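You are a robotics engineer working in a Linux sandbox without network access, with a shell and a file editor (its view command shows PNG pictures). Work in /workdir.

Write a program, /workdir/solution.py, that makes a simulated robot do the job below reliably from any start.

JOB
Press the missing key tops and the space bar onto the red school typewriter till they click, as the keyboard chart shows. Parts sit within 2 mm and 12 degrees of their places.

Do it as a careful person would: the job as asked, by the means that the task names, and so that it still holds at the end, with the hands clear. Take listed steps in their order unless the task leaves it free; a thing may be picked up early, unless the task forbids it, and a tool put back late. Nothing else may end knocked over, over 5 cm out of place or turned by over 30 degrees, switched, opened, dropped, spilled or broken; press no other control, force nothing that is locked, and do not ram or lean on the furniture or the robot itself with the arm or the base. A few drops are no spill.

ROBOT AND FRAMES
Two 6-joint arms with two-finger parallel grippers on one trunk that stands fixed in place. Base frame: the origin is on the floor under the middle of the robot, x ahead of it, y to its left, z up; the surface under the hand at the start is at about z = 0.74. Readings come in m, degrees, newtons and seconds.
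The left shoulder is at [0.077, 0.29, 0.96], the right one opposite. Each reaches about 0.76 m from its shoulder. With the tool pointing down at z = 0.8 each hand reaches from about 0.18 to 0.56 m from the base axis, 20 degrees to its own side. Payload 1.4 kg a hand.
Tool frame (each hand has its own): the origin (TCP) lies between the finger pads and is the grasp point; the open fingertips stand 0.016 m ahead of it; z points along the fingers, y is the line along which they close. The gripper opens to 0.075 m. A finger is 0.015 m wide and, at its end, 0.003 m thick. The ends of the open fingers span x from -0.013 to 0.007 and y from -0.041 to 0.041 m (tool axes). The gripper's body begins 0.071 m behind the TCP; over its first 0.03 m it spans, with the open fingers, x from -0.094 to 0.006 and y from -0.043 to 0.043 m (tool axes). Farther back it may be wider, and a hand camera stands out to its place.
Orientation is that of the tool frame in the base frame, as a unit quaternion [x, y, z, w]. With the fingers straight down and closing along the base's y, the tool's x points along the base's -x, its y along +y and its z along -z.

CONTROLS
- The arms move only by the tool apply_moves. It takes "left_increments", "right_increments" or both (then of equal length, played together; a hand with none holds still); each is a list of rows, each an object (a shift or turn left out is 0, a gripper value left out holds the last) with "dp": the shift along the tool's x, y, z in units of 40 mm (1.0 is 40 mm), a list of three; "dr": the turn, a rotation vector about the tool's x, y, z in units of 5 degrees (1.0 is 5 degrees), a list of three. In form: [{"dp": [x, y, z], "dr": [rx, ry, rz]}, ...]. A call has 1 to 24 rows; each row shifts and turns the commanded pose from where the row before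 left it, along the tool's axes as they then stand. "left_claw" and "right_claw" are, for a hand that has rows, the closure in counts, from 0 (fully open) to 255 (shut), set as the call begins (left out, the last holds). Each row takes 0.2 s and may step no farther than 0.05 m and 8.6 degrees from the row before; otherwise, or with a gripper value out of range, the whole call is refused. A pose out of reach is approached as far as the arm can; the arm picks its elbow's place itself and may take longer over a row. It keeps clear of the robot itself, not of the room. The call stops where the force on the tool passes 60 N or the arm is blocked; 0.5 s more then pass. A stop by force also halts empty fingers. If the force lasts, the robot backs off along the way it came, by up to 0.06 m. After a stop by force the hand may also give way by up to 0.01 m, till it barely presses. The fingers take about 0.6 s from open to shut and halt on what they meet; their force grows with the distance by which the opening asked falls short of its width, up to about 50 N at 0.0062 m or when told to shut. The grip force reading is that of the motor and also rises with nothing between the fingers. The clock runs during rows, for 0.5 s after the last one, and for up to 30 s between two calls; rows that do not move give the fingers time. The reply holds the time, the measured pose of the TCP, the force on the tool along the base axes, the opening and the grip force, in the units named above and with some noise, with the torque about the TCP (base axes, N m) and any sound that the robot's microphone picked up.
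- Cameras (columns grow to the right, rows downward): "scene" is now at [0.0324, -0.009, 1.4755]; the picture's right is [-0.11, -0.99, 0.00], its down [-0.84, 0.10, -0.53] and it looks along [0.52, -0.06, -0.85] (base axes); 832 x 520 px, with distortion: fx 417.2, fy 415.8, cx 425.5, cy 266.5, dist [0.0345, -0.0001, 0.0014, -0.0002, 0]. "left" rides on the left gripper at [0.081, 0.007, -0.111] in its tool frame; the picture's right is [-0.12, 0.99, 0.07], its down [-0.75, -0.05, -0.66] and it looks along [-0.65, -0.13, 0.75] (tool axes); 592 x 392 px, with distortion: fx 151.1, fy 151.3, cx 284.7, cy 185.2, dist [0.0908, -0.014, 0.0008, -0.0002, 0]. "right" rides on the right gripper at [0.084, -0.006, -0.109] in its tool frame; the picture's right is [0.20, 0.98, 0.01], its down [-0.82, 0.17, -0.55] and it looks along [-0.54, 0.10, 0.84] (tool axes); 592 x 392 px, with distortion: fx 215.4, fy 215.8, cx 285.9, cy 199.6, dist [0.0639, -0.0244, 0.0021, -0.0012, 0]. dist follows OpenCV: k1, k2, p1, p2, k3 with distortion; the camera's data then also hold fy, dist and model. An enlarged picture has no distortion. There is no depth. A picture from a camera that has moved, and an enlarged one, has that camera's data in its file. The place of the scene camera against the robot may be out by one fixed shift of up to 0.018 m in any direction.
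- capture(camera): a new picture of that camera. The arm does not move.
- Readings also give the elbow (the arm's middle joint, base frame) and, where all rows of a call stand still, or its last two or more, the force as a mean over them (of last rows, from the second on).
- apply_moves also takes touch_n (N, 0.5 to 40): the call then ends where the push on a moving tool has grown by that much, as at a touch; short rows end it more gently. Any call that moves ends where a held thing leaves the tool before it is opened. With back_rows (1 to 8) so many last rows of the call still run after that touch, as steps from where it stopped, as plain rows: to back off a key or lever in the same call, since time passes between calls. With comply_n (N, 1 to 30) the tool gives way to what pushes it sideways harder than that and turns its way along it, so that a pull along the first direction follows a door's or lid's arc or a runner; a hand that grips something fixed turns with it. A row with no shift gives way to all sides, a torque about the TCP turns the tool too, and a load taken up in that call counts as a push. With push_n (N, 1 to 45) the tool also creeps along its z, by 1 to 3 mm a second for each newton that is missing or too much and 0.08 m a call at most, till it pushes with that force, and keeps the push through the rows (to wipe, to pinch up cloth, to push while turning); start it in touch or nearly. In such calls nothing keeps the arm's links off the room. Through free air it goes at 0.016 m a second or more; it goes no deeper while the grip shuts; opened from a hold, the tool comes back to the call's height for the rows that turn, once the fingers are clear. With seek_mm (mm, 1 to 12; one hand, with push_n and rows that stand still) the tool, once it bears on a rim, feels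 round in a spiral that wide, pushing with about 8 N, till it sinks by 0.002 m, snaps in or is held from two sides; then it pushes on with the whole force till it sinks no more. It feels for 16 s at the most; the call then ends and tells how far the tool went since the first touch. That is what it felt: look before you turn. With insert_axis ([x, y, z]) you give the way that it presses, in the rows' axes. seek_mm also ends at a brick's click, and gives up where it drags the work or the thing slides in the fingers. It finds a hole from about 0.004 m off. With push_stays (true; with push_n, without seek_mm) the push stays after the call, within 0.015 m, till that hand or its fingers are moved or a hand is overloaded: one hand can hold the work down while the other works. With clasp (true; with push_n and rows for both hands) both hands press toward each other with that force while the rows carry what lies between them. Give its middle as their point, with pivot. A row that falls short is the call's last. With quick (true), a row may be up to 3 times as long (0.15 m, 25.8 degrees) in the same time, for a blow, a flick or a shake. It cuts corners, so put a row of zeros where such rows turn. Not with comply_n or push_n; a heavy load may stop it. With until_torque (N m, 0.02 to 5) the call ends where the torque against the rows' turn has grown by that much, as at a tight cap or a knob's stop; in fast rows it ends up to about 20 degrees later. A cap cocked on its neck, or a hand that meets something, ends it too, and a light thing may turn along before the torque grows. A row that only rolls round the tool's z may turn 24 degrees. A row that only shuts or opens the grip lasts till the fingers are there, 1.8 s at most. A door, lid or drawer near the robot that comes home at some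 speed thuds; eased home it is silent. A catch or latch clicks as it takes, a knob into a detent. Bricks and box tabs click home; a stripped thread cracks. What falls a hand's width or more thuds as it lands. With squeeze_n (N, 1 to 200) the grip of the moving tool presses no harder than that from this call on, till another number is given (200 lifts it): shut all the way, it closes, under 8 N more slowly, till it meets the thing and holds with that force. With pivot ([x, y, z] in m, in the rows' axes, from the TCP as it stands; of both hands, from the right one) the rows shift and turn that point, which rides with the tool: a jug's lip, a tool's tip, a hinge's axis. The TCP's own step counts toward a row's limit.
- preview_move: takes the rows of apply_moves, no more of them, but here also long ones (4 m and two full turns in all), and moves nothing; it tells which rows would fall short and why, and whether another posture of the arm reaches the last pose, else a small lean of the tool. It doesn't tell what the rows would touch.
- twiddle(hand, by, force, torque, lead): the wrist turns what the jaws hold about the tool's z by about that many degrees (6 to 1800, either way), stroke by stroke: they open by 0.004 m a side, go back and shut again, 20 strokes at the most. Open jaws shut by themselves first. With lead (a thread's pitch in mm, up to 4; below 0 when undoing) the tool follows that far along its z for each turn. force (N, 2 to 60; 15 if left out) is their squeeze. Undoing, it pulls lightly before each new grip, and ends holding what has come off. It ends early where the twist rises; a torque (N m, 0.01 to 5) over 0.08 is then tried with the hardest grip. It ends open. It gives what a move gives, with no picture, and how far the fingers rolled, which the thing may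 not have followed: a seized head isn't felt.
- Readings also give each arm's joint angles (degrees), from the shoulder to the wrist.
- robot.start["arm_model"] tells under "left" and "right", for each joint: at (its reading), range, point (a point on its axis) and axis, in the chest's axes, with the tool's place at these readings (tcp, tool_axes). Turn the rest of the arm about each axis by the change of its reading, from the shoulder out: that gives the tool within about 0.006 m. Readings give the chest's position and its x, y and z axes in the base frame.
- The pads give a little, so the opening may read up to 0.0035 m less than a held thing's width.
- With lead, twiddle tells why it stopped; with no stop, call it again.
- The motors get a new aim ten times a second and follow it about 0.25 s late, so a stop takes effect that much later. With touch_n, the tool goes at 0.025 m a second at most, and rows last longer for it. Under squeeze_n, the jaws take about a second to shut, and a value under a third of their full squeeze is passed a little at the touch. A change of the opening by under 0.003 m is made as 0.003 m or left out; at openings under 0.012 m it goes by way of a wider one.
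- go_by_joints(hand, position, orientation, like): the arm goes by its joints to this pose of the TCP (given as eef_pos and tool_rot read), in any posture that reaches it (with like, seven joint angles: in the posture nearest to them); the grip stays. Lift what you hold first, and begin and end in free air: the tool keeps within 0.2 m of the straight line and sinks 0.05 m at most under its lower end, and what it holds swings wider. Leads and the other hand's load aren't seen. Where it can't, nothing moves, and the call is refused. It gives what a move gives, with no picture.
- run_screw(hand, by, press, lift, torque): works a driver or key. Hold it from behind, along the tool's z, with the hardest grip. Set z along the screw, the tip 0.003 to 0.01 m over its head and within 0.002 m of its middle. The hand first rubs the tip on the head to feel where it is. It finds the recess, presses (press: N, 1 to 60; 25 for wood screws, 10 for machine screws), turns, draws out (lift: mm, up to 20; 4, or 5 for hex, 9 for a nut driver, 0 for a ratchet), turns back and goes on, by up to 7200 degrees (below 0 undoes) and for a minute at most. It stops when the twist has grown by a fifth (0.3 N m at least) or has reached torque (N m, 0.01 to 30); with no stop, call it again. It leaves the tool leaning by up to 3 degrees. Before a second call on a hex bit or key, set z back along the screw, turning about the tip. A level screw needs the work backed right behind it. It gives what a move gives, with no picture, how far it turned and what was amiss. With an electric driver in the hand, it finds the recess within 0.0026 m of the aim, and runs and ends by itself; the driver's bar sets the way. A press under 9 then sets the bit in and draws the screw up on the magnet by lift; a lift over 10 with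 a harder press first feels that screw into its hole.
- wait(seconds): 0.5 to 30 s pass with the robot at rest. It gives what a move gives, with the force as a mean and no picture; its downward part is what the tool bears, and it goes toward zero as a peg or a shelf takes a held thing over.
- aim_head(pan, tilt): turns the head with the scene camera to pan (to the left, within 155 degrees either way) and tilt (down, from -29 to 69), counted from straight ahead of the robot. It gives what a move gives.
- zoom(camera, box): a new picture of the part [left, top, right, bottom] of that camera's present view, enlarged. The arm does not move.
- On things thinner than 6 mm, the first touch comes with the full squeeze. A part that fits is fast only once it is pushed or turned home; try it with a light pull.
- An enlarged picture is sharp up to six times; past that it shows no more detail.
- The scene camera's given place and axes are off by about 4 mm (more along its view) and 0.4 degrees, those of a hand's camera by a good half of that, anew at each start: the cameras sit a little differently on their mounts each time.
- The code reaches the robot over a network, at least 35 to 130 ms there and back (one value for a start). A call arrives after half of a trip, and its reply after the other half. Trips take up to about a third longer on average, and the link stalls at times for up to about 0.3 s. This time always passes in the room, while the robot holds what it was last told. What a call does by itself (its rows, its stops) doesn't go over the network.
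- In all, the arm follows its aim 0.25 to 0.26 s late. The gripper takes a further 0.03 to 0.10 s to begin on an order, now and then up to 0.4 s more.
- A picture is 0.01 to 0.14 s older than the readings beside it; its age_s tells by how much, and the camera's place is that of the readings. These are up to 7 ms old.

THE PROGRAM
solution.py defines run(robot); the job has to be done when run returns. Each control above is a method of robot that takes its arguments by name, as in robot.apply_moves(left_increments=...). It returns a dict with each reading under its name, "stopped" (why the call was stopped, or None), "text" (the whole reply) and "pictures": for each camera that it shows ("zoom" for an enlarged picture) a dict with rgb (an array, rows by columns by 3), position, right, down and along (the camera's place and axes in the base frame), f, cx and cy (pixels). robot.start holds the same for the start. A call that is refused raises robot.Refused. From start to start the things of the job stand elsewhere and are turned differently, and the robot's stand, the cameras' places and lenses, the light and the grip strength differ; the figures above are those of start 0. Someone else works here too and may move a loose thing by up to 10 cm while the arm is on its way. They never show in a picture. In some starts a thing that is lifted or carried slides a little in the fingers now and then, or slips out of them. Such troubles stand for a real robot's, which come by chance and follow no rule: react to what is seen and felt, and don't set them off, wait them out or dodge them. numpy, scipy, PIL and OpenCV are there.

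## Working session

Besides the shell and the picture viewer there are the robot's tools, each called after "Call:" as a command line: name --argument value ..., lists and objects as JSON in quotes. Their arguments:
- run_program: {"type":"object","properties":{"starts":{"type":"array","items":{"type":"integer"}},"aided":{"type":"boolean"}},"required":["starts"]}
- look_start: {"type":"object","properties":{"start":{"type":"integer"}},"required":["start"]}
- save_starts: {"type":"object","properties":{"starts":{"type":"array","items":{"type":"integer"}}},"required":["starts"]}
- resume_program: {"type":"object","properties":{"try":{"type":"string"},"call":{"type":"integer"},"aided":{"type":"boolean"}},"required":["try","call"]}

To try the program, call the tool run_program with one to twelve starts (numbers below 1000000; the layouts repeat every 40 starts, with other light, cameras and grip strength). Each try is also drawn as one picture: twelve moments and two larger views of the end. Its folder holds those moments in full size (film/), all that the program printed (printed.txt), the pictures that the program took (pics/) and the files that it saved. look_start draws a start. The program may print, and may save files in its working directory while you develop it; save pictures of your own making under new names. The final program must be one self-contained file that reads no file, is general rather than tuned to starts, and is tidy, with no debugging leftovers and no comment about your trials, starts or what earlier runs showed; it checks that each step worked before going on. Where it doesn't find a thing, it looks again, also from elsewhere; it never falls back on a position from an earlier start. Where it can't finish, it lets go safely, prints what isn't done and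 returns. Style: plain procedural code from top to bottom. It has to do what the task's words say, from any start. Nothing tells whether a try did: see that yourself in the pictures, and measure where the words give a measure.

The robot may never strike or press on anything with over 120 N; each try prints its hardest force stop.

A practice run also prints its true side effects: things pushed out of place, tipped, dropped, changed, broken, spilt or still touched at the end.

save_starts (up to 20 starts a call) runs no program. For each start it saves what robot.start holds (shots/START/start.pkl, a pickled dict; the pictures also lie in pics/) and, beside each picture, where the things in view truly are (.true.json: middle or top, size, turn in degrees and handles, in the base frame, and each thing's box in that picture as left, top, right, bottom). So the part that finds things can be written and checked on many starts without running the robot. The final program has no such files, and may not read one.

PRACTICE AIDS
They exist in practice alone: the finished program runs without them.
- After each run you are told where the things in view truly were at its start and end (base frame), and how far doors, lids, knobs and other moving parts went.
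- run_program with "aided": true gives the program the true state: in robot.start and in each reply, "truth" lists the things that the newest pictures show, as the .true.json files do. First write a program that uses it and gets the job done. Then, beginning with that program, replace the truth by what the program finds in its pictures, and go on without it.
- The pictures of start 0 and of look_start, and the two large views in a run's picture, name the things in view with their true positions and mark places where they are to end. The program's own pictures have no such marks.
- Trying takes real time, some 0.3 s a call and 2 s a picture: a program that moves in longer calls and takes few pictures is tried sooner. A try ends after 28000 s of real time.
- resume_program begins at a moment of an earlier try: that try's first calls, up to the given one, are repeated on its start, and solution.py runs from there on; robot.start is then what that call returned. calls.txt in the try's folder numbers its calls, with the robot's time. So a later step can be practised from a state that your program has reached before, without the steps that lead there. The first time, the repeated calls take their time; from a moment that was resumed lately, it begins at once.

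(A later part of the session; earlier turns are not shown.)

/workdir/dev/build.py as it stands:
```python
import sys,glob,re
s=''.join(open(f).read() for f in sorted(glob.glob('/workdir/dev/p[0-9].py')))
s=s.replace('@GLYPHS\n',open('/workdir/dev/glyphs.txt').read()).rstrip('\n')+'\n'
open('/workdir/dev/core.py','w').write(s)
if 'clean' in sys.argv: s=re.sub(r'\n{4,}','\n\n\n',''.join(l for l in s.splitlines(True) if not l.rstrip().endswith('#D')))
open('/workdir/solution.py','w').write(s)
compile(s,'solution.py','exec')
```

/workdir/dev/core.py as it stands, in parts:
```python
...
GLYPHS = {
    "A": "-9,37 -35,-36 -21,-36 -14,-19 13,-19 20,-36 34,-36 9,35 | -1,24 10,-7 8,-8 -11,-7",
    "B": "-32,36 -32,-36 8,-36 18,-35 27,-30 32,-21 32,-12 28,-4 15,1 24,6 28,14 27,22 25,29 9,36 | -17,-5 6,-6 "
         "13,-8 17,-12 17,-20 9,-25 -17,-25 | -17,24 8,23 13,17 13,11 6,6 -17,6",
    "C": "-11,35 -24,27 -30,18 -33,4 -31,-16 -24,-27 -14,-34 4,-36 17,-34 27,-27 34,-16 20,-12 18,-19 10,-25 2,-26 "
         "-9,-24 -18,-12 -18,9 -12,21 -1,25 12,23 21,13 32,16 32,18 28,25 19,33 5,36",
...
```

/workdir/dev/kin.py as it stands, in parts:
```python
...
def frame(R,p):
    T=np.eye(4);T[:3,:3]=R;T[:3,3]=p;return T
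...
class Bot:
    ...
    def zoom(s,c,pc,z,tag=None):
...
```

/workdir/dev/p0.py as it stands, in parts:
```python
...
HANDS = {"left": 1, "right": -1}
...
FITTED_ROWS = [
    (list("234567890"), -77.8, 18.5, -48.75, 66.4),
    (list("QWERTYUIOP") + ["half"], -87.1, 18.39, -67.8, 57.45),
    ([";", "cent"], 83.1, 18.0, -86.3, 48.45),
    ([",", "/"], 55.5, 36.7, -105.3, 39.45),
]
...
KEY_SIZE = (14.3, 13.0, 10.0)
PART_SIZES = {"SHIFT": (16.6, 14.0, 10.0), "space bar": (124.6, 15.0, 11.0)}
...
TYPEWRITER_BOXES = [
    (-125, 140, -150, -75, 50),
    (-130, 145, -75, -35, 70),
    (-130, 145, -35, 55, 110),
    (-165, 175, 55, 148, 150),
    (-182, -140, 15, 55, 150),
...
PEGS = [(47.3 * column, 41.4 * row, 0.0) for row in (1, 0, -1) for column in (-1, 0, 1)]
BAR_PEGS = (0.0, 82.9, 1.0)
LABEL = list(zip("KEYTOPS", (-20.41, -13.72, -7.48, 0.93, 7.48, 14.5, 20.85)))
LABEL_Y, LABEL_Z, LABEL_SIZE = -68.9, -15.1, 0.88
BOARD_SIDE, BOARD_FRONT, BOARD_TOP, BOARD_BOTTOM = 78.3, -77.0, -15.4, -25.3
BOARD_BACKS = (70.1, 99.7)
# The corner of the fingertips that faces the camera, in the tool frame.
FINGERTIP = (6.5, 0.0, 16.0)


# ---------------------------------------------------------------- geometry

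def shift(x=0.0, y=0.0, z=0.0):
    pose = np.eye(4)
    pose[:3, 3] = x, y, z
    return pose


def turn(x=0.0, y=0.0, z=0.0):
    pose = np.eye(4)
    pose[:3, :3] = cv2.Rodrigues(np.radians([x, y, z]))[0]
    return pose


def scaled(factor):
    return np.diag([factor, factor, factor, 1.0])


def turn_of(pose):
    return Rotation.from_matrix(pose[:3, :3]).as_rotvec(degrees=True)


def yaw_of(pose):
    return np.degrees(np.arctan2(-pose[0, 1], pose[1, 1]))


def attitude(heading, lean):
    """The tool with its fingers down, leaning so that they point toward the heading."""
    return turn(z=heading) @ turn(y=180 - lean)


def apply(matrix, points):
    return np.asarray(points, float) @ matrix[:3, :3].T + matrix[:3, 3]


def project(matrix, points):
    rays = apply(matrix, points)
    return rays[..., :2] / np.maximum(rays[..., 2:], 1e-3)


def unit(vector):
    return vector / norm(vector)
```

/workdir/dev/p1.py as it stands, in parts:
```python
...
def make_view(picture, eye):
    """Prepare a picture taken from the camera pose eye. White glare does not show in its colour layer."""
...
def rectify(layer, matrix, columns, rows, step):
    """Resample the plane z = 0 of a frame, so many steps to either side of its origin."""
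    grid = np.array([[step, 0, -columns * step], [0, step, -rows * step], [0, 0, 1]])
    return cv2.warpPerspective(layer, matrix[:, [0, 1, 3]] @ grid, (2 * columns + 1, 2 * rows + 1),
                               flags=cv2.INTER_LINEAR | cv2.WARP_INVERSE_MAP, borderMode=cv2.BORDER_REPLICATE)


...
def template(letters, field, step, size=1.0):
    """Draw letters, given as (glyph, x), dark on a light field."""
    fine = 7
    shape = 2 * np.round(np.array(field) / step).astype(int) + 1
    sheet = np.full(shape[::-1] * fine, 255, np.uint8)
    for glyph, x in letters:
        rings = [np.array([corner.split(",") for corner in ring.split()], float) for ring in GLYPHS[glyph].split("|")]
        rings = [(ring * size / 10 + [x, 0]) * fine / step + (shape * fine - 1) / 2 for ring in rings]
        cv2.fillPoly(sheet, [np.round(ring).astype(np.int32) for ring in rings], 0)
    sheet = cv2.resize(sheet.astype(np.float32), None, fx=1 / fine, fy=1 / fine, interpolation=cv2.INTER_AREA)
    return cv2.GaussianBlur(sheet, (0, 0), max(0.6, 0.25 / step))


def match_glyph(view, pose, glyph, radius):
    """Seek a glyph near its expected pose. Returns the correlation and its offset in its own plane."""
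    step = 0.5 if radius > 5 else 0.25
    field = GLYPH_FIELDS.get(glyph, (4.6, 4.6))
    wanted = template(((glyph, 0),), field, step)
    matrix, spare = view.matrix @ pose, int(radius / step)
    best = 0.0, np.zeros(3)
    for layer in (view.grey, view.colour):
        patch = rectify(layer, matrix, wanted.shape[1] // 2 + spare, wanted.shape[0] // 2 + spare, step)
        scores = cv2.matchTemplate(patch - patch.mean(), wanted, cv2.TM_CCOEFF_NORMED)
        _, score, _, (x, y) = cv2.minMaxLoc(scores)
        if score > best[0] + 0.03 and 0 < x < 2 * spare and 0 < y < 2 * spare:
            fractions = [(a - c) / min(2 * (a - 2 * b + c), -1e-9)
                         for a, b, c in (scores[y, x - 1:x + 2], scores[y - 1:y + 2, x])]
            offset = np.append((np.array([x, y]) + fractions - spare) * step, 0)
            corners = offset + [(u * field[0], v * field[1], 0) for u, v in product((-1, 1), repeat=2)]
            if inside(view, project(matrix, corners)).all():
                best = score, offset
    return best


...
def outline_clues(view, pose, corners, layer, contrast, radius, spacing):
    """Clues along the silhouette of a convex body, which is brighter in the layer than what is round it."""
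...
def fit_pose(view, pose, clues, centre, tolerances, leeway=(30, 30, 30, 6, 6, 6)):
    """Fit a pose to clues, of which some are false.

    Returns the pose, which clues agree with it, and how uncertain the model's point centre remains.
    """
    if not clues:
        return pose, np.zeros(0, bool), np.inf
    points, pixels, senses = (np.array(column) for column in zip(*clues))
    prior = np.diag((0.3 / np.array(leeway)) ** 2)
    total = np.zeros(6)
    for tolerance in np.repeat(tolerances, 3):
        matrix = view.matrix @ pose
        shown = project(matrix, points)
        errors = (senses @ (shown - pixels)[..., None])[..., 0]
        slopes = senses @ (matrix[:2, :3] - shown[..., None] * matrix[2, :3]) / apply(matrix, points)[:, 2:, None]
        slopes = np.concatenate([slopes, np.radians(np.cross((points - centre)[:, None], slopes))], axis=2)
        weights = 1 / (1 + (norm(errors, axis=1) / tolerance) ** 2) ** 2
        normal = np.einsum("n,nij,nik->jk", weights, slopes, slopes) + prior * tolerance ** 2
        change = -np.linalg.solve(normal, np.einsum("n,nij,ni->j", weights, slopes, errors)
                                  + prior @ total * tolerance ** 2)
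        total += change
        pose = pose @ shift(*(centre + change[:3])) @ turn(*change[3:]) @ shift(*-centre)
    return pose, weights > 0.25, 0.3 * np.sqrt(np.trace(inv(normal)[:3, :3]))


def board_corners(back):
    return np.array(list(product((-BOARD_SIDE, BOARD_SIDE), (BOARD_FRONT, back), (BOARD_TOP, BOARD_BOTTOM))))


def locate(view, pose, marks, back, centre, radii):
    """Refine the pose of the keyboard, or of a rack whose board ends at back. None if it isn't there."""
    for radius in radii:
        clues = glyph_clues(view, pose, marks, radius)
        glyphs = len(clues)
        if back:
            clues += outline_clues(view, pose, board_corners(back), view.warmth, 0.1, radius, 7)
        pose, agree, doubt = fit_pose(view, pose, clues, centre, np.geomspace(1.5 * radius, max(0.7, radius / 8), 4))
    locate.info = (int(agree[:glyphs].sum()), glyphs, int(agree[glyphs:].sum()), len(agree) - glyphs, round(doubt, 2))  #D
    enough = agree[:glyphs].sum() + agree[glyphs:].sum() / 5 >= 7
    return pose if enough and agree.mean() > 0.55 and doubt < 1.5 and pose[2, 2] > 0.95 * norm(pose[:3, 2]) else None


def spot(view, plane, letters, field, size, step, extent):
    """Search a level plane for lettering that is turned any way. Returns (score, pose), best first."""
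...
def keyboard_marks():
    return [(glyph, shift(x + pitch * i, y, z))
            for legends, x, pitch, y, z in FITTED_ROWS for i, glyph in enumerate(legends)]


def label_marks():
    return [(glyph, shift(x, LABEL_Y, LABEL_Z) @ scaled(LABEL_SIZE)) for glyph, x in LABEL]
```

View /workdir/tmp/a.png

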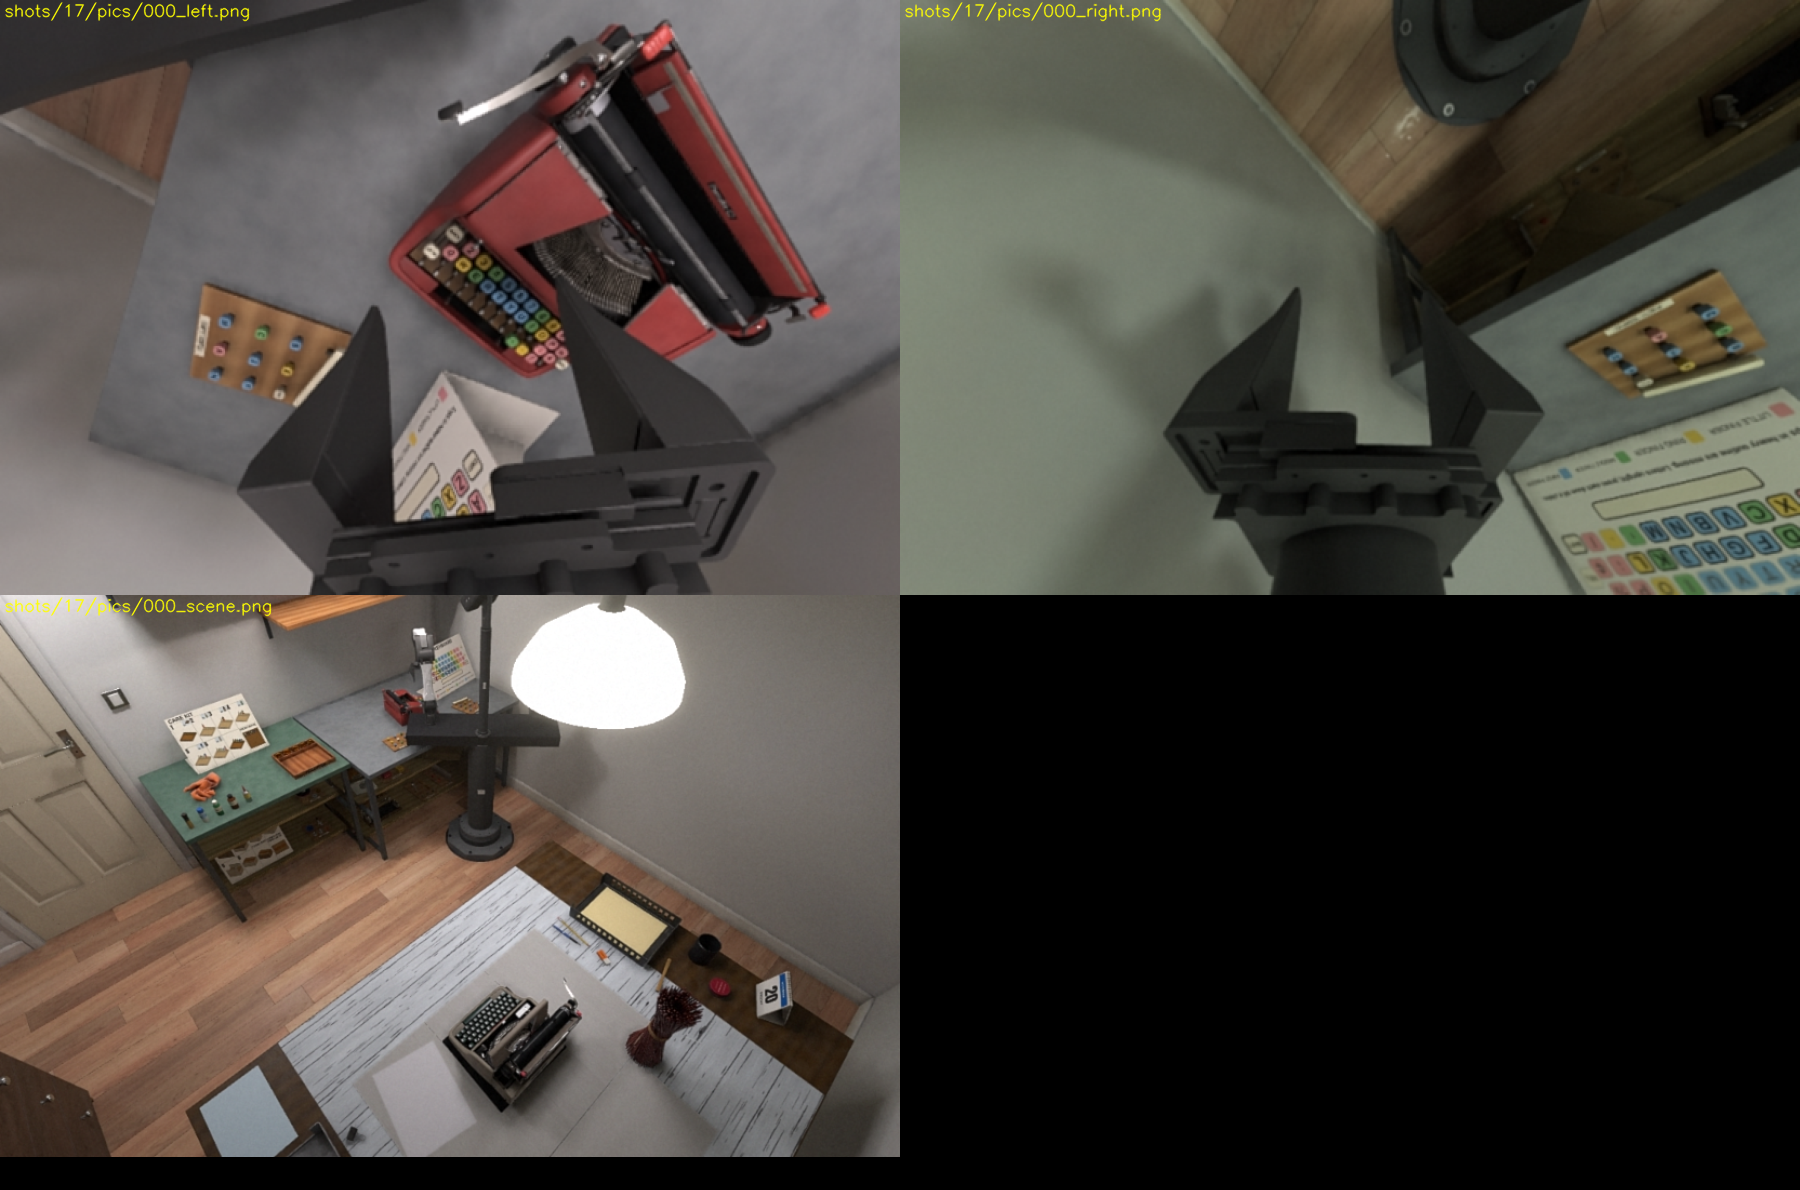

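```bash
cd /workdir/dev && python3 - <<'E'
s=open('p1.py').read()
s=s.replace('''    wanted = template(((glyph, 0),), field, step)
    matrix, spare = view.matrix @ pose, int(radius / step)
    best = 0.0, np.zeros(3)
''','''    matrix, spare = view.matrix @ pose, int(radius / step)
    best = 0.0, np.zeros(3)
    if matrix[2, 3] < 20:
        return best
    around = project(matrix, np.dstack([*np.mgrid[-4:5, -4:5][::-1] * step, np.zeros((9, 9))]))
    blur = np.exp(-((around - around[4, 4]) ** 2).sum(axis=2) / 1.3)
    wanted = cv2.filter2D(template(((glyph, 0),), field, step), -1, blur / blur.sum(), borderType=cv2.BORDER_REPLICATE)
''').replace("max(0.6, 0.25 / step))","0.6)")
s=s.replace('''def locate(view, pose, marks, back, centre, radii):
    """Refine the pose of the keyboard, or of a rack whose board ends at back. None if it isn't there."""''','''def locate(view, pose, marks, centre, radii, back=None, back_hidden=False):
    """Refine the pose of the keyboard, or of a rack whose board ends at back. None if it isn't there."""''')
s=s.replace('''            clues += outline_clues(view, pose, board_corners(back), view.warmth, 0.1, radius, 7)
''','''            edges = outline_clues(view, pose, board_corners(back), view.warmth, 0.1, radius, 7)
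            clues += [clue for clue in edges if clue[0][1] < 60 or not back_hidden]
''').replace("0.3 * np.sqrt(np.trace","0.15 * np.sqrt(np.trace").replace("round(doubt, 2))","round(float(doubt), 2))")
open('p1.py','w').write(s)
s=open('p0.py').read()
s=s.replace('''FINGERTIP = (6.5, 0.0, 16.0)
''','''FINGERTIP = (6.5, 0.0, 16.0)
# Points on the gripper's body, wrist and camera that have to stay off the typewriter.
HAND_POINTS = np.array(list(product((6, -45, -90), (-65, -30, 0, 30, 65), (-68,)))
                       + list(product((-10, -80), (-35, 35), (-130, -190)))
                       + list(product((65, 100), (-20, 20), (-95, -125))), float)
''').replace('''

# ---------------------------------------------------------------- geometry''','''

class Setback(Exception):
    """A step did not work out."""


# ---------------------------------------------------------------- geometry''').replace('''def turn_of(''','''def rigid(pose):
    return pose @ scaled(1 / norm(pose[:3, 0]))


def turn_of(''')
open('p0.py','w').write(s)
E
cat > p2.py <<'E'
# ---------------------------------------------------------------- moving the arms

def tool_pose(job, hand):
    pose = shift(*1000 * np.array(job.now[hand + "_eef_pos"]))
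    pose[:3, :3] = Rotation.from_quat(job.now[hand + "_tool_rot"]).as_matrix()
    return pose


def opening(job, hand):
    return 1000 * job.now[hand + "_width"]


def reach_margin(hand, pose):
    """Roughly how many millimetres a tool pose lies inside what the arm can do."""
    side = HANDS[hand]
    across, fingers = pose[:3, 0], pose[:3, 2]
    wrist = pose[:3, 3] - 166 * fingers - 45 * across - [60, 300 * side, 960]
    outward = unit(wrist * [1, 1, 0])
    normal = np.array([-outward[1], outward[0], 0])
    link = unit(fingers - normal * (fingers @ normal))
    radius, height = (wrist - 74 * link) @ outward - 20, (wrist - 74 * link)[2]
    upper, lower, span = 264.0, 252.3, np.hypot(radius, height)
    bend = np.arccos(np.clip((span ** 2 - upper ** 2 - lower ** 2) / (2 * upper * lower), -1, 1))
    shoulder = np.arctan2(radius, height) - np.arctan2(lower * np.sin(bend), upper + lower * np.cos(bend))
    pitch = np.degrees(np.arctan2(link @ outward, link[2]) % (2 * np.pi) - shoulder - bend) - 13.8
    level = np.cross(normal, link)
    roll = np.degrees(np.arctan2(np.cross(level, across) @ fingers, level @ across))
    body = apply(pose, HAND_POINTS)
    off_trunk = np.max([body[:, 0] - 160, abs(body[:, 1]) - 420, body[:, 2] - 880], axis=0).min()
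    return min(upper + lower - span, span - 170, 2 * (88 - abs(pitch)), 2 * (118 - abs(roll)), 2 * off_trunk)


def clearance(job, hand, pose, points=HAND_POINTS):
    """How far points of the hand stay from the typewriter."""
    if job.keyboard is None:
        return np.inf
    x, y, z = apply(inv(frame_of(job, job.keyboard, hand)) @ pose, points).T
    return min(np.max([left - x, x - right, front - y, y - back, z - top], axis=0).min()
               for left, right, front, back, top in TYPEWRITER_BOXES)


def play(job, hand, rows, width=None, **options):
    if width is not None:
        options[hand + "_claw"] = int(np.clip(round(255 * (1 - width / 75)), 0, 255))
    for first in range(0, len(rows), 24):
        job.now = job.robot.apply_moves(**{hand + "_increments": rows[first:first + 24]}, **options)
        job.sounds.append(str(job.now.get("heard") or ""))
        extra = {k: v for k, v in job.now.items() if not k.startswith(("left_", "right_", "chest", "head", "stopped in")) and k not in ("text", "pictures", "truth", "clock") and v is not None and "joints allow" not in k}  #D
        extra and note(job, "  !", str(extra).replace("the commanded pose is now the measured one", "").replace("it sank and bears again, or is held from two sides", "sank")[:300])  #D
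        if job.now["stopped"]:
            break


def follow(job, hand, poses, width=None, **options):
    rows = []
    for before, after in zip([tool_pose(job, hand)] + poses, poses):
        step = inv(before) @ after
        rows.append({"dp": (step[:3, 3] / 40).tolist(), "dr": (turn_of(step) / 5).tolist()})
    play(job, hand, rows, width, **options)


def line(start, goal, stride):
    way, twist = goal[:3, 3] - start[:3, 3], turn_of(inv(start) @ goal)
    count = int(max(norm(way) / stride, norm(twist) / 8)) + 1
    return [shift(*way * i / count) @ start @ turn(*twist * i / count) for i in range(1, count + 1)]


def move(job, hand, goal, stride=10, width=None, **options):
    follow(job, hand, line(tool_pose(job, hand), goal, stride), width, **options)


def travel(job, hand, goal, width=None):
    """Go through the air, as high as the typewriter requires, turning the hand by way of straight ahead."""
    start = tool_pose(job, hand)
    ends = [np.array([*pose[:3, 3], yaw_of(pose), np.degrees(np.arctan2(-pose[2, 0], -pose[2, 2]))])
            for pose in (start, goal)]
    way = ends[1] - ends[0]
    count = int(max(norm(way[:3]) / 38, norm(way[3:]) / 7)) + 1
    slants = [turn_of(inv(attitude(*end[3:])) @ pose) for end, pose in zip(ends, (start, goal))]
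    points = np.vstack([HAND_POINTS, [(0, 0, 28), (-35, 0, -12)]])
    for height in range(800, 1020, 15):
        across = []
        for share in np.linspace(0, 1, count + 1):
            x, y, z, heading, lean = ends[0] + share * way
            slant = turn(*(1 - share) * slants[0] + share * slants[1])
            across.append(shift(x, y, max(z, height)) @ attitude(heading, lean) @ slant)
        if all(clearance(job, hand, pose, points) > 15 for pose in across[1:-1]):
            break
    follow(job, hand, line(start, across[0], 30) + across[1:] + line(across[-1], goal, 30), width)
    if job.now["stopped"]:
        raise Setback("the hand met something on its way")


def park(job, hand):
    goal = shift(280, 430 * HANDS[hand], 990) @ attitude(25 * HANDS[hand], 12)
    if norm(goal[:3, 3] - tool_pose(job, hand)[:3, 3]) > 40:
        travel(job, hand, goal)


def make_room(job, hand):
    for other in HANDS:
        if other != hand:
            park(job, other)


E
cat > p3.py <<'E'
# ---------------------------------------------------------------- finding the things

def note(job, *words):  #D
    job.log.write("%6.1f %s\n" % (job.now["clock"], " ".join(str(np.round(w, 2)) if isinstance(w, (float, np.ndarray)) else str(w) for w in words))); job.log.flush()  #D
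def snap(job, hand, point, sharpness):
    """An enlarged picture of a point, with so many pixels to the millimetre there."""
    lens = job.robot.start["pictures"][hand]
    eye = tool_pose(job, hand) @ job.mounts[hand]
    x, y, depth = apply(inv(eye), point)
    depth = max(depth, 40)
    whole = np.array(lens["rgb"].shape[1::-1])
    half = whole / 2 / np.clip(sharpness * depth / lens["f"], 1.1, 6)
    middle = np.clip(np.array([x, y]) / depth * lens["f"] + [lens["cx"], lens["cy"]], half, whole - half)
    box = np.round([*(middle - half), *(middle + half)]).astype(int).tolist()
    reply = job.robot.zoom(camera=hand, box=box)
    job.sounds.append(str(reply.get("heard") or ""))
    job.shots += 1; job.truth = reply.get("truth"); pickle.dump(dict(n=job.shots, hand=hand, eye=eye, tool=tool_pose(job, hand), size=job.size, truth=job.truth), job.dump); job.dump.flush()  #D
    reply.get("heard") and note(job, "  ! heard", reply["heard"])  #D
    return make_view(reply["pictures"]["zoom"], eye)


def frame_of(job, thing, hand):
    """The pose of a thing, scaled to its size. Each arm reads its own pose a little off, so each has its own."""
    return thing.seen.get(hand, thing.level) @ scaled(job.size)


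def remember(thing, hand, pose):
    pose = rigid(pose)
    if hand in thing.seen and norm(pose[:3, 3] - thing.seen[hand][:3, 3]) > 25:
        thing.seen.clear()
    thing.seen[hand] = pose
    thing.level = shift(*apply(pose, thing.middle)) @ turn(z=yaw_of(pose)) @ shift(*-thing.middle)


def parts_on(job, thing):
    return [part for part in job.parts if part.on is thing]


def locate_thing(job, view, thing, pose, centre, radii):
    parts = parts_on(job, thing)
    marks = thing.marks + [(part.name, part.place) for part in parts if part.name in GLYPHS]
    hidden = thing.unread or any(part.name == "space bar" for part in parts)
    return locate(view, pose, marks, centre, radii, thing.back, hidden)


def look(job, hand, thing, centre=None, radii=(25, 8, 2.5)):
    """Measure a thing's pose anew, most exactly at the point centre of it. Returns the view, or None."""
    centre = thing.middle if centre is None else centre
    pose = frame_of(job, thing, hand)
    view = snap(job, hand, apply(pose, 0.6 * centre + 0.4 * thing.middle), thing.sharpness)
    pose = locate_thing(job, view, thing, pose, centre, radii)
    if pose is None and radii[0] < 25:
        pose = locate_thing(job, view, thing, frame_of(job, thing, hand), centre, (25, 8, 2.5))
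    pickle.dump(dict(n=job.shots, prior=frame_of(job, thing, hand), pose=pose, centre=centre, back=thing.back, parts=[(p.name, p.place) for p in parts_on(job, thing)]), job.dump)  #D
    job.info = ("#%d" % job.shots, locate.info, None if pose is None else (apply(inv(frame_of(job, thing, hand)) @ pose, centre) - centre).round(1).tolist())  #D
    if pose is None:
        note(job, "  LOST", *job.info)  #D
        return None
    remember(thing, hand, pose)
    return view


def new_keyboard():
    """Words are the pieces of lettering to search for: letters, their middle, half the field, letter size."""
    words = [(tuple(zip(legends[i - 1:i + 2], (-pitch, 0, pitch))), (x + pitch * i, y, z), (23, 4.5), 1.0)
             for (legends, x, pitch, y, z), i in zip(FITTED_ROWS, (6, 3))]
    return SimpleNamespace(marks=keyboard_marks(), words=words, middle=np.array([5.0, -65.0, 57.0]), height=800,
                           back=None, unread=False, sharpness=3.0, seen={}, level=None)


def new_rack():
    words = [(tuple(LABEL), (0, LABEL_Y, LABEL_Z), (31, 4.5), LABEL_SIZE)]
    return SimpleNamespace(marks=label_marks(), words=words, middle=np.array([0.0, -10.0, -8.0]), height=750,
                           back=BOARD_BACKS[0], unread=True, sharpness=2.1, seen={}, level=None)


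def recognise(job, hand, view, aim, thing):
    """Search a view round the point aim for a thing, and confirm it by a closer look."""
    for letters, middle, field, size in thing.words:
        found = spot(view, shift(aim[0], aim[1], thing.height) @ scaled(job.size), letters, field, size, 1.0, 150)
        note(job, "spot #%d" % job.shots, letters[0][0], [round(f[0], 2) for f in found[:4]], found[0][1][:2, 3], yaw_of(found[0][1]))  #D
        for score, pose in found[:2]:
            if score > 0.55:
                guess = SimpleNamespace(**{**vars(thing), "seen": {}, "unread": True})
                remember(guess, hand, pose @ shift(*-np.array(middle)))
                if look(job, hand, guess, np.array(middle), (12, 6, 2.5)) is not None:
                    note(job, "found", *job.info, guess.level[:3, 3], yaw_of(guess.level))  #D
                    thing.seen, thing.level = guess.seen, guess.level
                    return True
    return False


def part_corners(part):
    """Points on the hull of a part, whose corners and top edges are rounded."""
    length, depth, height = part.size
    angles = np.radians([0, 30, 60, 90])
    return np.array([(u * (length / 2 - 5 + radius * np.cos(angle)), v * (depth / 2 - 5 + radius * np.sin(angle)), z)
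                     for radius, z in ((5, 0.4 - height), (5, -0.8), (4, 0.2))
                     for u, v, angle in product((-1, 1), (-1, 1), angles)])


def read_rack(job, hand, rack):
    """Read which part sits on which peg, and which way round."""
    view = look(job, hand, rack)
    if view is None:
        return
    pose = frame_of(job, rack, hand)
    keys = [part for part in job.parts if part.name in GLYPHS and (part.on is None or part.on is rack)]
    keys.sort(key=lambda part: HANDS[hand] * part.seat[0, 3])
    scores = np.array([[[match_glyph(view, pose @ shift(*peg) @ turn(z=yaw), part.name, 4)[0] - yaw / 3000 - i / 1e4
                         for yaw in (0, 180)] for peg in PEGS] for i, part in enumerate(keys)])
    for i, k in zip(*linear_sum_assignment(-scores.max(axis=2))):
        if scores[i, k].max() > 0.7:
            keys[i].on, keys[i].place = rack, shift(*PEGS[k]) @ turn(z=180 * scores[i, k].argmax())
        note(job, "  peg", k, keys[i].name, scores[i, k], np.sort(scores[:, k].max(axis=1))[-3:])  #D
    blue = view.rgb[..., 2].copy()
    bar, board = (np.median(rectify(blue, view.matrix @ pose @ shift(*point), 50, 3, 1))
                  for point in (BAR_PEGS, (0, 62, BOARD_TOP)))
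    edges = outline_clues(view, pose, board_corners(BOARD_BACKS[1]), view.warmth, 0.1, 1.5, 4)
    note(job, "  bar", bar, board, sum(78 < clue[0][1] for clue in edges))  #D
    if sum(78 < clue[0][1] for clue in edges) >= 4:
        rack.back = BOARD_BACKS[1]
        job.parts[0].on, job.parts[0].place = rack, shift(*BAR_PEGS)
    rack.unread = False


def survey(job):
    """Look over the table from above, from more and more places, till the keyboard and both racks are found."""
    outlooks = [(340, 260, -10, 10), (420, 150, -25, 12), (300, 400, 25, 10), (520, 80, -25, 20), (200, 470, 60, 0)]
    for (x, y, heading, lean), hand in product(outlooks, HANDS):
        side = HANDS[hand]
        make_room(job, hand)
        travel(job, hand, shift(x, side * y, 985) @ attitude(side * heading, lean), width=0)
        for ahead, aside in ((20, 30), (170, 50), (170, -200), (310, -170), (20, -190), (-80, 30)):
            aim = apply(shift(x, side * y, 770) @ turn(z=side * heading), (ahead, side * aside, 0))
            wants_rack = len(job.racks) < 2 and all(norm(rack.level[:3, 3] - aim) > 300 for rack in job.racks)
            wants_keyboard = job.keyboard is None and (abs(aim[1]) < 200 or x != outlooks[0][0])
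            if not (wants_rack or wants_keyboard):
                continue
            view = snap(job, hand, aim, 1.7)
            keyboard, rack = new_keyboard(), new_rack()
            if wants_keyboard and recognise(job, hand, view, aim, keyboard):
                job.keyboard = keyboard
            if wants_rack and recognise(job, hand, view, aim, rack):
                job.racks.append(rack)
                read_rack(job, hand, rack)
            if job.keyboard and len(job.racks) == 2:
                return


def calibrate(job, hand):
    """Learn where the fingertips are as the camera sees things: sight them, then touch a rack's board with them."""
    rack = max(job.racks, key=lambda rack: HANDS[hand] * rack.level[1, 3])
    lane = np.array([-23.6 * HANDS[hand], 15.0, BOARD_TOP])
    tips = attitude(90, 15) @ shift(*-np.array(FINGERTIP))
    sight = shift(*FINGERTIP) @ turn(y=90) @ turn(z=-90)
    make_room(job, hand)
    sightings = []
    for height in (75, 40, 12):
        approach(job, hand, rack, shift(*lane), tips, height, width=0)
        pose = tool_pose(job, hand) @ sight
        sightings.append(match_glyph(snap(job, hand, pose[:3, 3], 8), pose, "fingertips", 10))
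        note(job, "sight #%d" % job.shots, *sightings[-1])  #D
    offsets = [offset for score, offset in sightings if score > 0.7]
    if not offsets:
        raise Setback("the fingertips were not seen")
    job.mounts[hand] = shift(*-sight[:3, :3] @ np.median(offsets, axis=0)) @ job.mounts[hand]
    ray = apply(inv(job.mounts[hand]), FINGERTIP)
    move(job, hand, shift(z=-28) @ tool_pose(job, hand), 2, touch_n=3)
    for _ in range(4):
        if look(job, hand, rack, lane) is None:
            raise Setback("the rack was lost from sight")
        camera = inv(frame_of(job, rack, hand)) @ tool_pose(job, hand) @ job.mounts[hand]
        ratio = (camera[2, 3] - BOARD_TOP) / (camera[2, 3] - apply(camera, ray)[2])
        note(job, "touch", "%.4f" % ratio, "size %.4f" % (job.size / ratio), job.now[hand + "_force"], job.now[hand + "_eef_pos"], *job.info)  #D
        move(job, hand, shift(z=-1.5) @ tool_pose(job, hand))
    if job.calibrated:
        job.mounts[hand] = job.mounts[hand] @ shift(*ray * (1 - ratio))
    else:
        job.size /= ratio
    job.calibrated.append(hand)
    move(job, hand, shift(z=60) @ tool_pose(job, hand), 20)
    look(job, hand, rack)


E
cat > p4.py <<'E'
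# ---------------------------------------------------------------- choosing hands and grips

def grip_pose(quarter, lean):
    """The tool in the frame of a part that it holds by the top, across its width or, at quarter +-90, its depth."""
    ahead = np.interp(lean, (0, 25), (-6, -3))
    return turn(z=90 + quarter) @ shift(ahead, 0, -4.5) @ attitude(0, lean) @ shift(*-np.array(FINGERTIP))


def grips_for(part):
    """(cost, grip). From the front the hand has to lean, for its fingers to clear the row of keys behind."""
    grips = [(8 + abs(lean - 10) / 3, grip_pose(quarter, lean)) for quarter in (90, -90) for lean in range(0, 36, 5)]
    if part.name != "space bar":
        grips += [(abs(lean - 28) / 2, grip_pose(0, lean)) for lean in range(24, 41, 4)]
    return grips


def ease(job, hand, thing, place, grip):
    """How much room the arm has to work at a place with a grip."""
    pose = rigid(frame_of(job, thing, hand) @ place) @ grip
    return min(reach_margin(hand, pose), reach_margin(hand, shift(z=30) @ pose), 8 + 3 * clearance(job, hand, pose), 35)


def best_carry(job, part, source, targets):
    """The easiest way to carry a part with one hand from source to one of the targets, each (thing, place)."""
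    carries = []
    for hand, (cost, grip) in product(HANDS, grips_for(part)):
        at_source = ease(job, hand, *source, grip)
        for target in targets:
            room = min(at_source, ease(job, hand, *target, grip)) if at_source > 0 else at_source - 100
            carries.append(SimpleNamespace(room=room, merit=room - cost * np.clip(room / 20, 0, 1),
                                           hand=hand, grip=grip, target=target))
    return max(carries, key=lambda carry: carry.merit)


def seats_of(job, part):
    return [(job.keyboard, part.seat @ turn(z=yaw)) for yaw in ((0, 180) if part.name == "space bar" else (0,))]


E
cat > p5.py <<'E'
# ---------------------------------------------------------------- picking and pressing

def approach(job, hand, thing, place, grip, height, width=None):
    """Travel to a height above a place on a thing, and look at it from there."""
    travel(job, hand, rigid(frame_of(job, thing, hand) @ place) @ shift(z=height) @ grip, width)
    view = look(job, hand, thing, place[:3, 3])
    if view is None:
        move(job, hand, shift(z=40) @ tool_pose(job, hand), 20)
        view = look(job, hand, thing, place[:3, 3])
    if view is None:
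        raise Setback("lost from sight")
    note(job, " approach", height, *job.info)  #D
    return view


def deviation(job, hand, thing, place, grip):
    """The pose, relative to a place, of a part held with this grip."""
    return inv(rigid(frame_of(job, thing, hand) @ place)) @ tool_pose(job, hand) @ inv(grip)


def align(job, hand, thing, place, grip, height, tolerance):
    """Correct by looking till a part held with this grip would be straight above a place."""
    for attempt in range(8):
        move(job, hand, rigid(frame_of(job, thing, hand) @ place) @ shift(z=height) @ grip)
        view = look(job, hand, thing, place[:3, 3], (8, 2.5))
        if view is None:
            raise Setback("lost from sight")
        off = shift(z=-height) @ deviation(job, hand, thing, place, grip)
        note(job, " align", height, off[:3, 3], turn_of(off), *job.info)  #D
        if (abs(np.append(off[:3, 3], turn_of(off))) < np.array(tolerance) * (1 + attempt / 8)).all():
            return view
    raise Setback("the hand could not be brought to its place")


def width_in(job, part, grip):
    return job.size * abs(grip[:2, 1]) @ part.size[:2]


def pick(job, hand, part, grip):
    """Take a part from where it sits. Returns the tool's pose in the part's frame."""
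    thing, place, width = part.on, part.place, width_in(job, part, grip)
    view = approach(job, hand, thing, place, grip, 35, width + 9)
    part.name in GLYPHS and note(job, " on peg", *match_glyph(view, frame_of(job, thing, hand) @ place, part.name, 4))  #D
    align(job, hand, thing, place, grip, 10, (2.5, 2.5, 3, 3, 3, 3))
    align(job, hand, thing, place, grip, 0, (1, 1, 0.7, 2, 2, 2))
    play(job, hand, [{}] * 3, width - 3)
    if abs(opening(job, hand) - width + 0.6) > 1.2:
        raise Setback("the fingers did not close on it")
    part.on = None
    if look(job, hand, thing, place[:3, 3], (8, 2.5)) is None:
        part.on = thing
        raise Setback("lost from sight")
    held = inv(tool_pose(job, hand)) @ rigid(frame_of(job, thing, hand) @ place)
    note(job, " gripped", opening(job, hand), width, job.now[hand + "_grip_force"], held[:3, 3], turn_of(held @ grip), *job.info)  #D
    squared = turn(y=turn_of(held @ grip)[1]) @ inv(grip)
    squared[:3, 3] = held[:3, 3] * [1, 0, 1]
    move(job, hand, shift(*35 * unit(frame_of(job, thing, hand)[:3, 2])) @ tool_pose(job, hand), 7)
    return inv(squared)


def check_hold(job, hand, part, grip):
    pose = tool_pose(job, hand) @ inv(grip) @ scaled(job.size)
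    view = snap(job, hand, pose[:3, 3], 8 if part.name in GLYPHS else 3)
    pickle.dump(dict(n=job.shots, held=pose, name=part.name), job.dump)  #D
    part.name in GLYPHS and note(job, " held #%d" % job.shots, opening(job, hand), *match_glyph(view, pose, part.name, 5))  #D
    if opening(job, hand) < width_in(job, part, grip) - 2.2:
        raise Setback("it slipped from the fingers")


def press_on(job, hand, part, grip, seat):
    keyboard, bar = job.keyboard, part.name == "space bar"
    approach(job, hand, keyboard, seat, grip, 45)
    align(job, hand, keyboard, seat, grip, 20, (2, 2, 3, 3, 3, 3))
    check_hold(job, hand, part, grip)
    align(job, hand, keyboard, seat, grip, 7, (0.7, 0.7, 1.2, 2, 0.7, 0.5) if bar else (0.7, 0.7, 1.2, 2, 2, 2))
    up = unit(frame_of(job, keyboard, hand)[:3, 2])
    job.sounds.clear()
    play(job, hand, [{}] * 3, push_n=18, seek_mm=3, insert_axis=(-up @ tool_pose(job, hand)[:3, :3]).tolist())
    look(job, hand, keyboard, seat[:3, 3], (8, 2.5))
    off = deviation(job, hand, keyboard, seat, grip)
    note(job, " pushed", off[:3, 3], turn_of(off), job.now[hand + "_force"], opening(job, hand), *job.info)  #D
    part.clicked = any("snap" in sound or "click" in sound for sound in job.sounds)
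    play(job, hand, [{}] * 2, opening(job, hand) + 1.3)
    note(job, " released", job.now[hand + "_force"], opening(job, hand), job.now[hand + "_grip_force"])  #D
    move(job, hand, shift(*30 * up) @ tool_pose(job, hand), 6)
    view = look(job, hand, keyboard, seat[:3, 3], (8, 2.5))
    part.name in GLYPHS and view and note(job, " SEATED", part.name, part.clicked, *match_glyph(view, frame_of(job, keyboard, hand) @ seat, part.name, 5), *job.info)  #D
    part.on, part.place = keyboard, seat


E
cat > p9.py <<'E'
# ---------------------------------------------------------------- the job

def begin(robot):
    parts = [SimpleNamespace(name=name, size=PART_SIZES.get(name, KEY_SIZE), seat=shift(x + pitch * i, y, z),
                             on=None, place=None, clicked=False)
             for names, x, pitch, y, z in MISSING_ROWS for i, name in enumerate(names)]
    job = SimpleNamespace(robot=robot, now=robot.start, parts=parts, keyboard=None, racks=[], size=0.97,
                          mounts={}, calibrated=[], sounds=[])
    job.log = open("log.txt", "w"); job.dump = open("dump.pkl", "wb"); job.shots = 0  #D
    for hand in HANDS:
        picture = robot.start["pictures"][hand]
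        eye = shift(*1000 * np.array(picture["position"]))
        axes = np.transpose([picture["right"], picture["down"], picture["along"]])
        eye[:3, :3] = Rotation.from_matrix(axes).as_matrix()
        job.mounts[hand] = inv(tool_pose(job, hand)) @ eye
    return job


def run(robot):
    cv2.setNumThreads(1)
    job = begin(robot)
    t0 = time.time()  #D
    survey(job)
    note(job, "survey done", time.time() - t0, time.process_time())  #D
    for hand in HANDS:
        calibrate(job, hand)
    for part in job.parts:
        if part.on is None:
            continue
        carry = best_carry(job, part, (part.on, part.place), seats_of(job, part))
        note(job, "PART", part.name, carry.hand, carry.room, yaw_of(carry.grip) - 90, np.degrees(np.arcsin(-carry.grip[2, 0])), "real", time.time() - t0, time.process_time())  #D
        if carry.room < 5:
            continue
        try:
            make_room(job, carry.hand)
            grip = pick(job, carry.hand, part, carry.grip)
            press_on(job, carry.hand, part, grip, carry.target[1])
        except Setback as setback:
            note(job, "SETBACK", setback)  #D
            move(job, carry.hand, shift(z=40) @ tool_pose(job, carry.hand))
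    for hand in HANDS:
        park(job, hand)
    print("not done:", [part.name for part in job.parts if not part.clicked])
E
python3 build.py
```

```text
(no output)
```

Call:
run_program --starts '[0,5]' --aided true

```text
start 0: the program ran to its end; ended at 488 s after 547 calls; force stops 0; side effects: top g on the floor; top k on the floor; top z on the floor; top x on the floor; top c on the floor; top n on the floor; picture: runs/016_start0/film.png
truly, at the start (base frame, m): red school typewriter middle [0.537, -0.037, 0.816], turned -87.0 degrees; space bar middle [0.507, -0.298, 0.762], turned -87.0 degrees; letter a key top middle [0.383, -0.304, 0.761], turned -87.0 degrees; letter s key top middle [0.452, 0.314, 0.761], turned -89.0 degrees; letter d key top middle [0.37, 0.265, 0.761], turned -89.0 degrees; letter f key top middle [0.426, -0.349, 0.761], turned -87.0 degrees; letter g key top middle [0.413, 0.218, 0.761], turned -89.0 degrees; letter h key top middle [0.385, -0.351, 0.761], turned -87.0 degrees; letter j key top middle [0.424, -0.302, 0.761], turned -87.0 degrees; letter k key top middle [0.454, 0.219, 0.761], turned -89.0 degrees; letter l key top middle [0.411, 0.313, 0.761], turned -89.0 degrees; letter z key top middle [0.371, 0.217, 0.761], turned -89.0 degrees; letter x key top middle [0.465, -0.3, 0.761], turned -87.0 degrees; letter c key top middle [0.422, -0.255, 0.761], turned -87.0 degrees; letter v key top middle [0.369, 0.312, 0.761], turned -89.0 degrees; letter b key top middle [0.463, -0.252, 0.761], turned -87.0 degrees
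truly, at the end (base frame, m): 
not done: ['N', 'B', 'V', 'C', 'X', 'Z', 'SHIFT', 'L', 'K', 'A']

start 5: the program ran to its end; ended at 510 s after 524 calls; force stops 0; side effects: top g on the floor; top h on the floor; top n on the floor; top m on the floor; picture: runs/016_start5/film.png
truly, at the start (base frame, m): red school typewriter middle [0.544, -0.013, 0.817], turned -92.0 degrees; space bar middle [0.507, -0.308, 0.765], turned 94.0 degrees; letter a key top middle [0.388, -0.317, 0.765], turned -86.0 degrees; letter s key top middle [0.456, 0.327, 0.765], turned -85.0 degrees; letter d key top middle [0.382, 0.274, 0.765], turned -85.0 degrees; letter f key top middle [0.431, -0.359, 0.765], turned -86.0 degrees; letter g key top middle [0.425, 0.232, 0.765], turned -85.0 degrees; letter h key top middle [0.392, -0.362, 0.765], turned -86.0 degrees; letter j key top middle [0.428, -0.314, 0.765], turned -86.0 degrees; letter k key top middle [0.465, 0.236, 0.765], turned -85.0 degrees; letter l key top middle [0.417, 0.323, 0.765], turned -85.0 degrees; letter z key top middle [0.386, 0.228, 0.765], turned -85.0 degrees; letter x key top middle [0.467, -0.311, 0.765], turned -86.0 degrees; letter c key top middle [0.424, -0.269, 0.765], turned -86.0 degrees; letter v key top middle [0.377, 0.319, 0.765], turned -85.0 degrees; letter b key top middle [0.464, -0.266, 0.765], turned -86.0 degrees
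truly, at the end (base frame, m): red school typewriter middle [0.544, -0.013, 0.817], turned -92.0 degrees; space bar middle [0.419, -0.022, 0.777], turned 88.0 degrees; letter a key top middle [0.346, -0.031, 0.752], turned -131.0 degrees; letter s key top middle [0.464, 0.04, 0.789], turned -91.0 degrees; letter d key top middle [0.464, 0.023, 0.789], turned -91.0 degrees; letter f key top middle [0.396, -0.344, 0.759], turned -168.0 degrees; letter g key top middle [0.035, 0.21, 0.011], turned -40.0 degrees; letter h key top middle [0.191, -0.071, 0.009], turned 28.0 degrees; letter j key top middle [0.414, -0.324, 0.761], turned 53.0 degrees; letter k key top middle [0.461, -0.064, 0.789], turned -96.0 degrees; letter l key top middle [0.461, -0.081, 0.789], turned -91.0 degrees; letter z key top middle [0.363, 0.082, 0.749], turned 13.0 degrees; letter x key top middle [0.427, 0.045, 0.774], turned 156.0 degrees; letter c key top middle [0.446, 0.017, 0.781], turned -92.0 degrees; letter v key top middle [0.445, -0.001, 0.781], turned -91.0 degrees; letter b key top middle [0.445, -0.018, 0.781], turned -92.0 degrees
not done: ['space bar', 'X', 'Z', 'SHIFT', 'J', 'H', 'F', 'A']
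```

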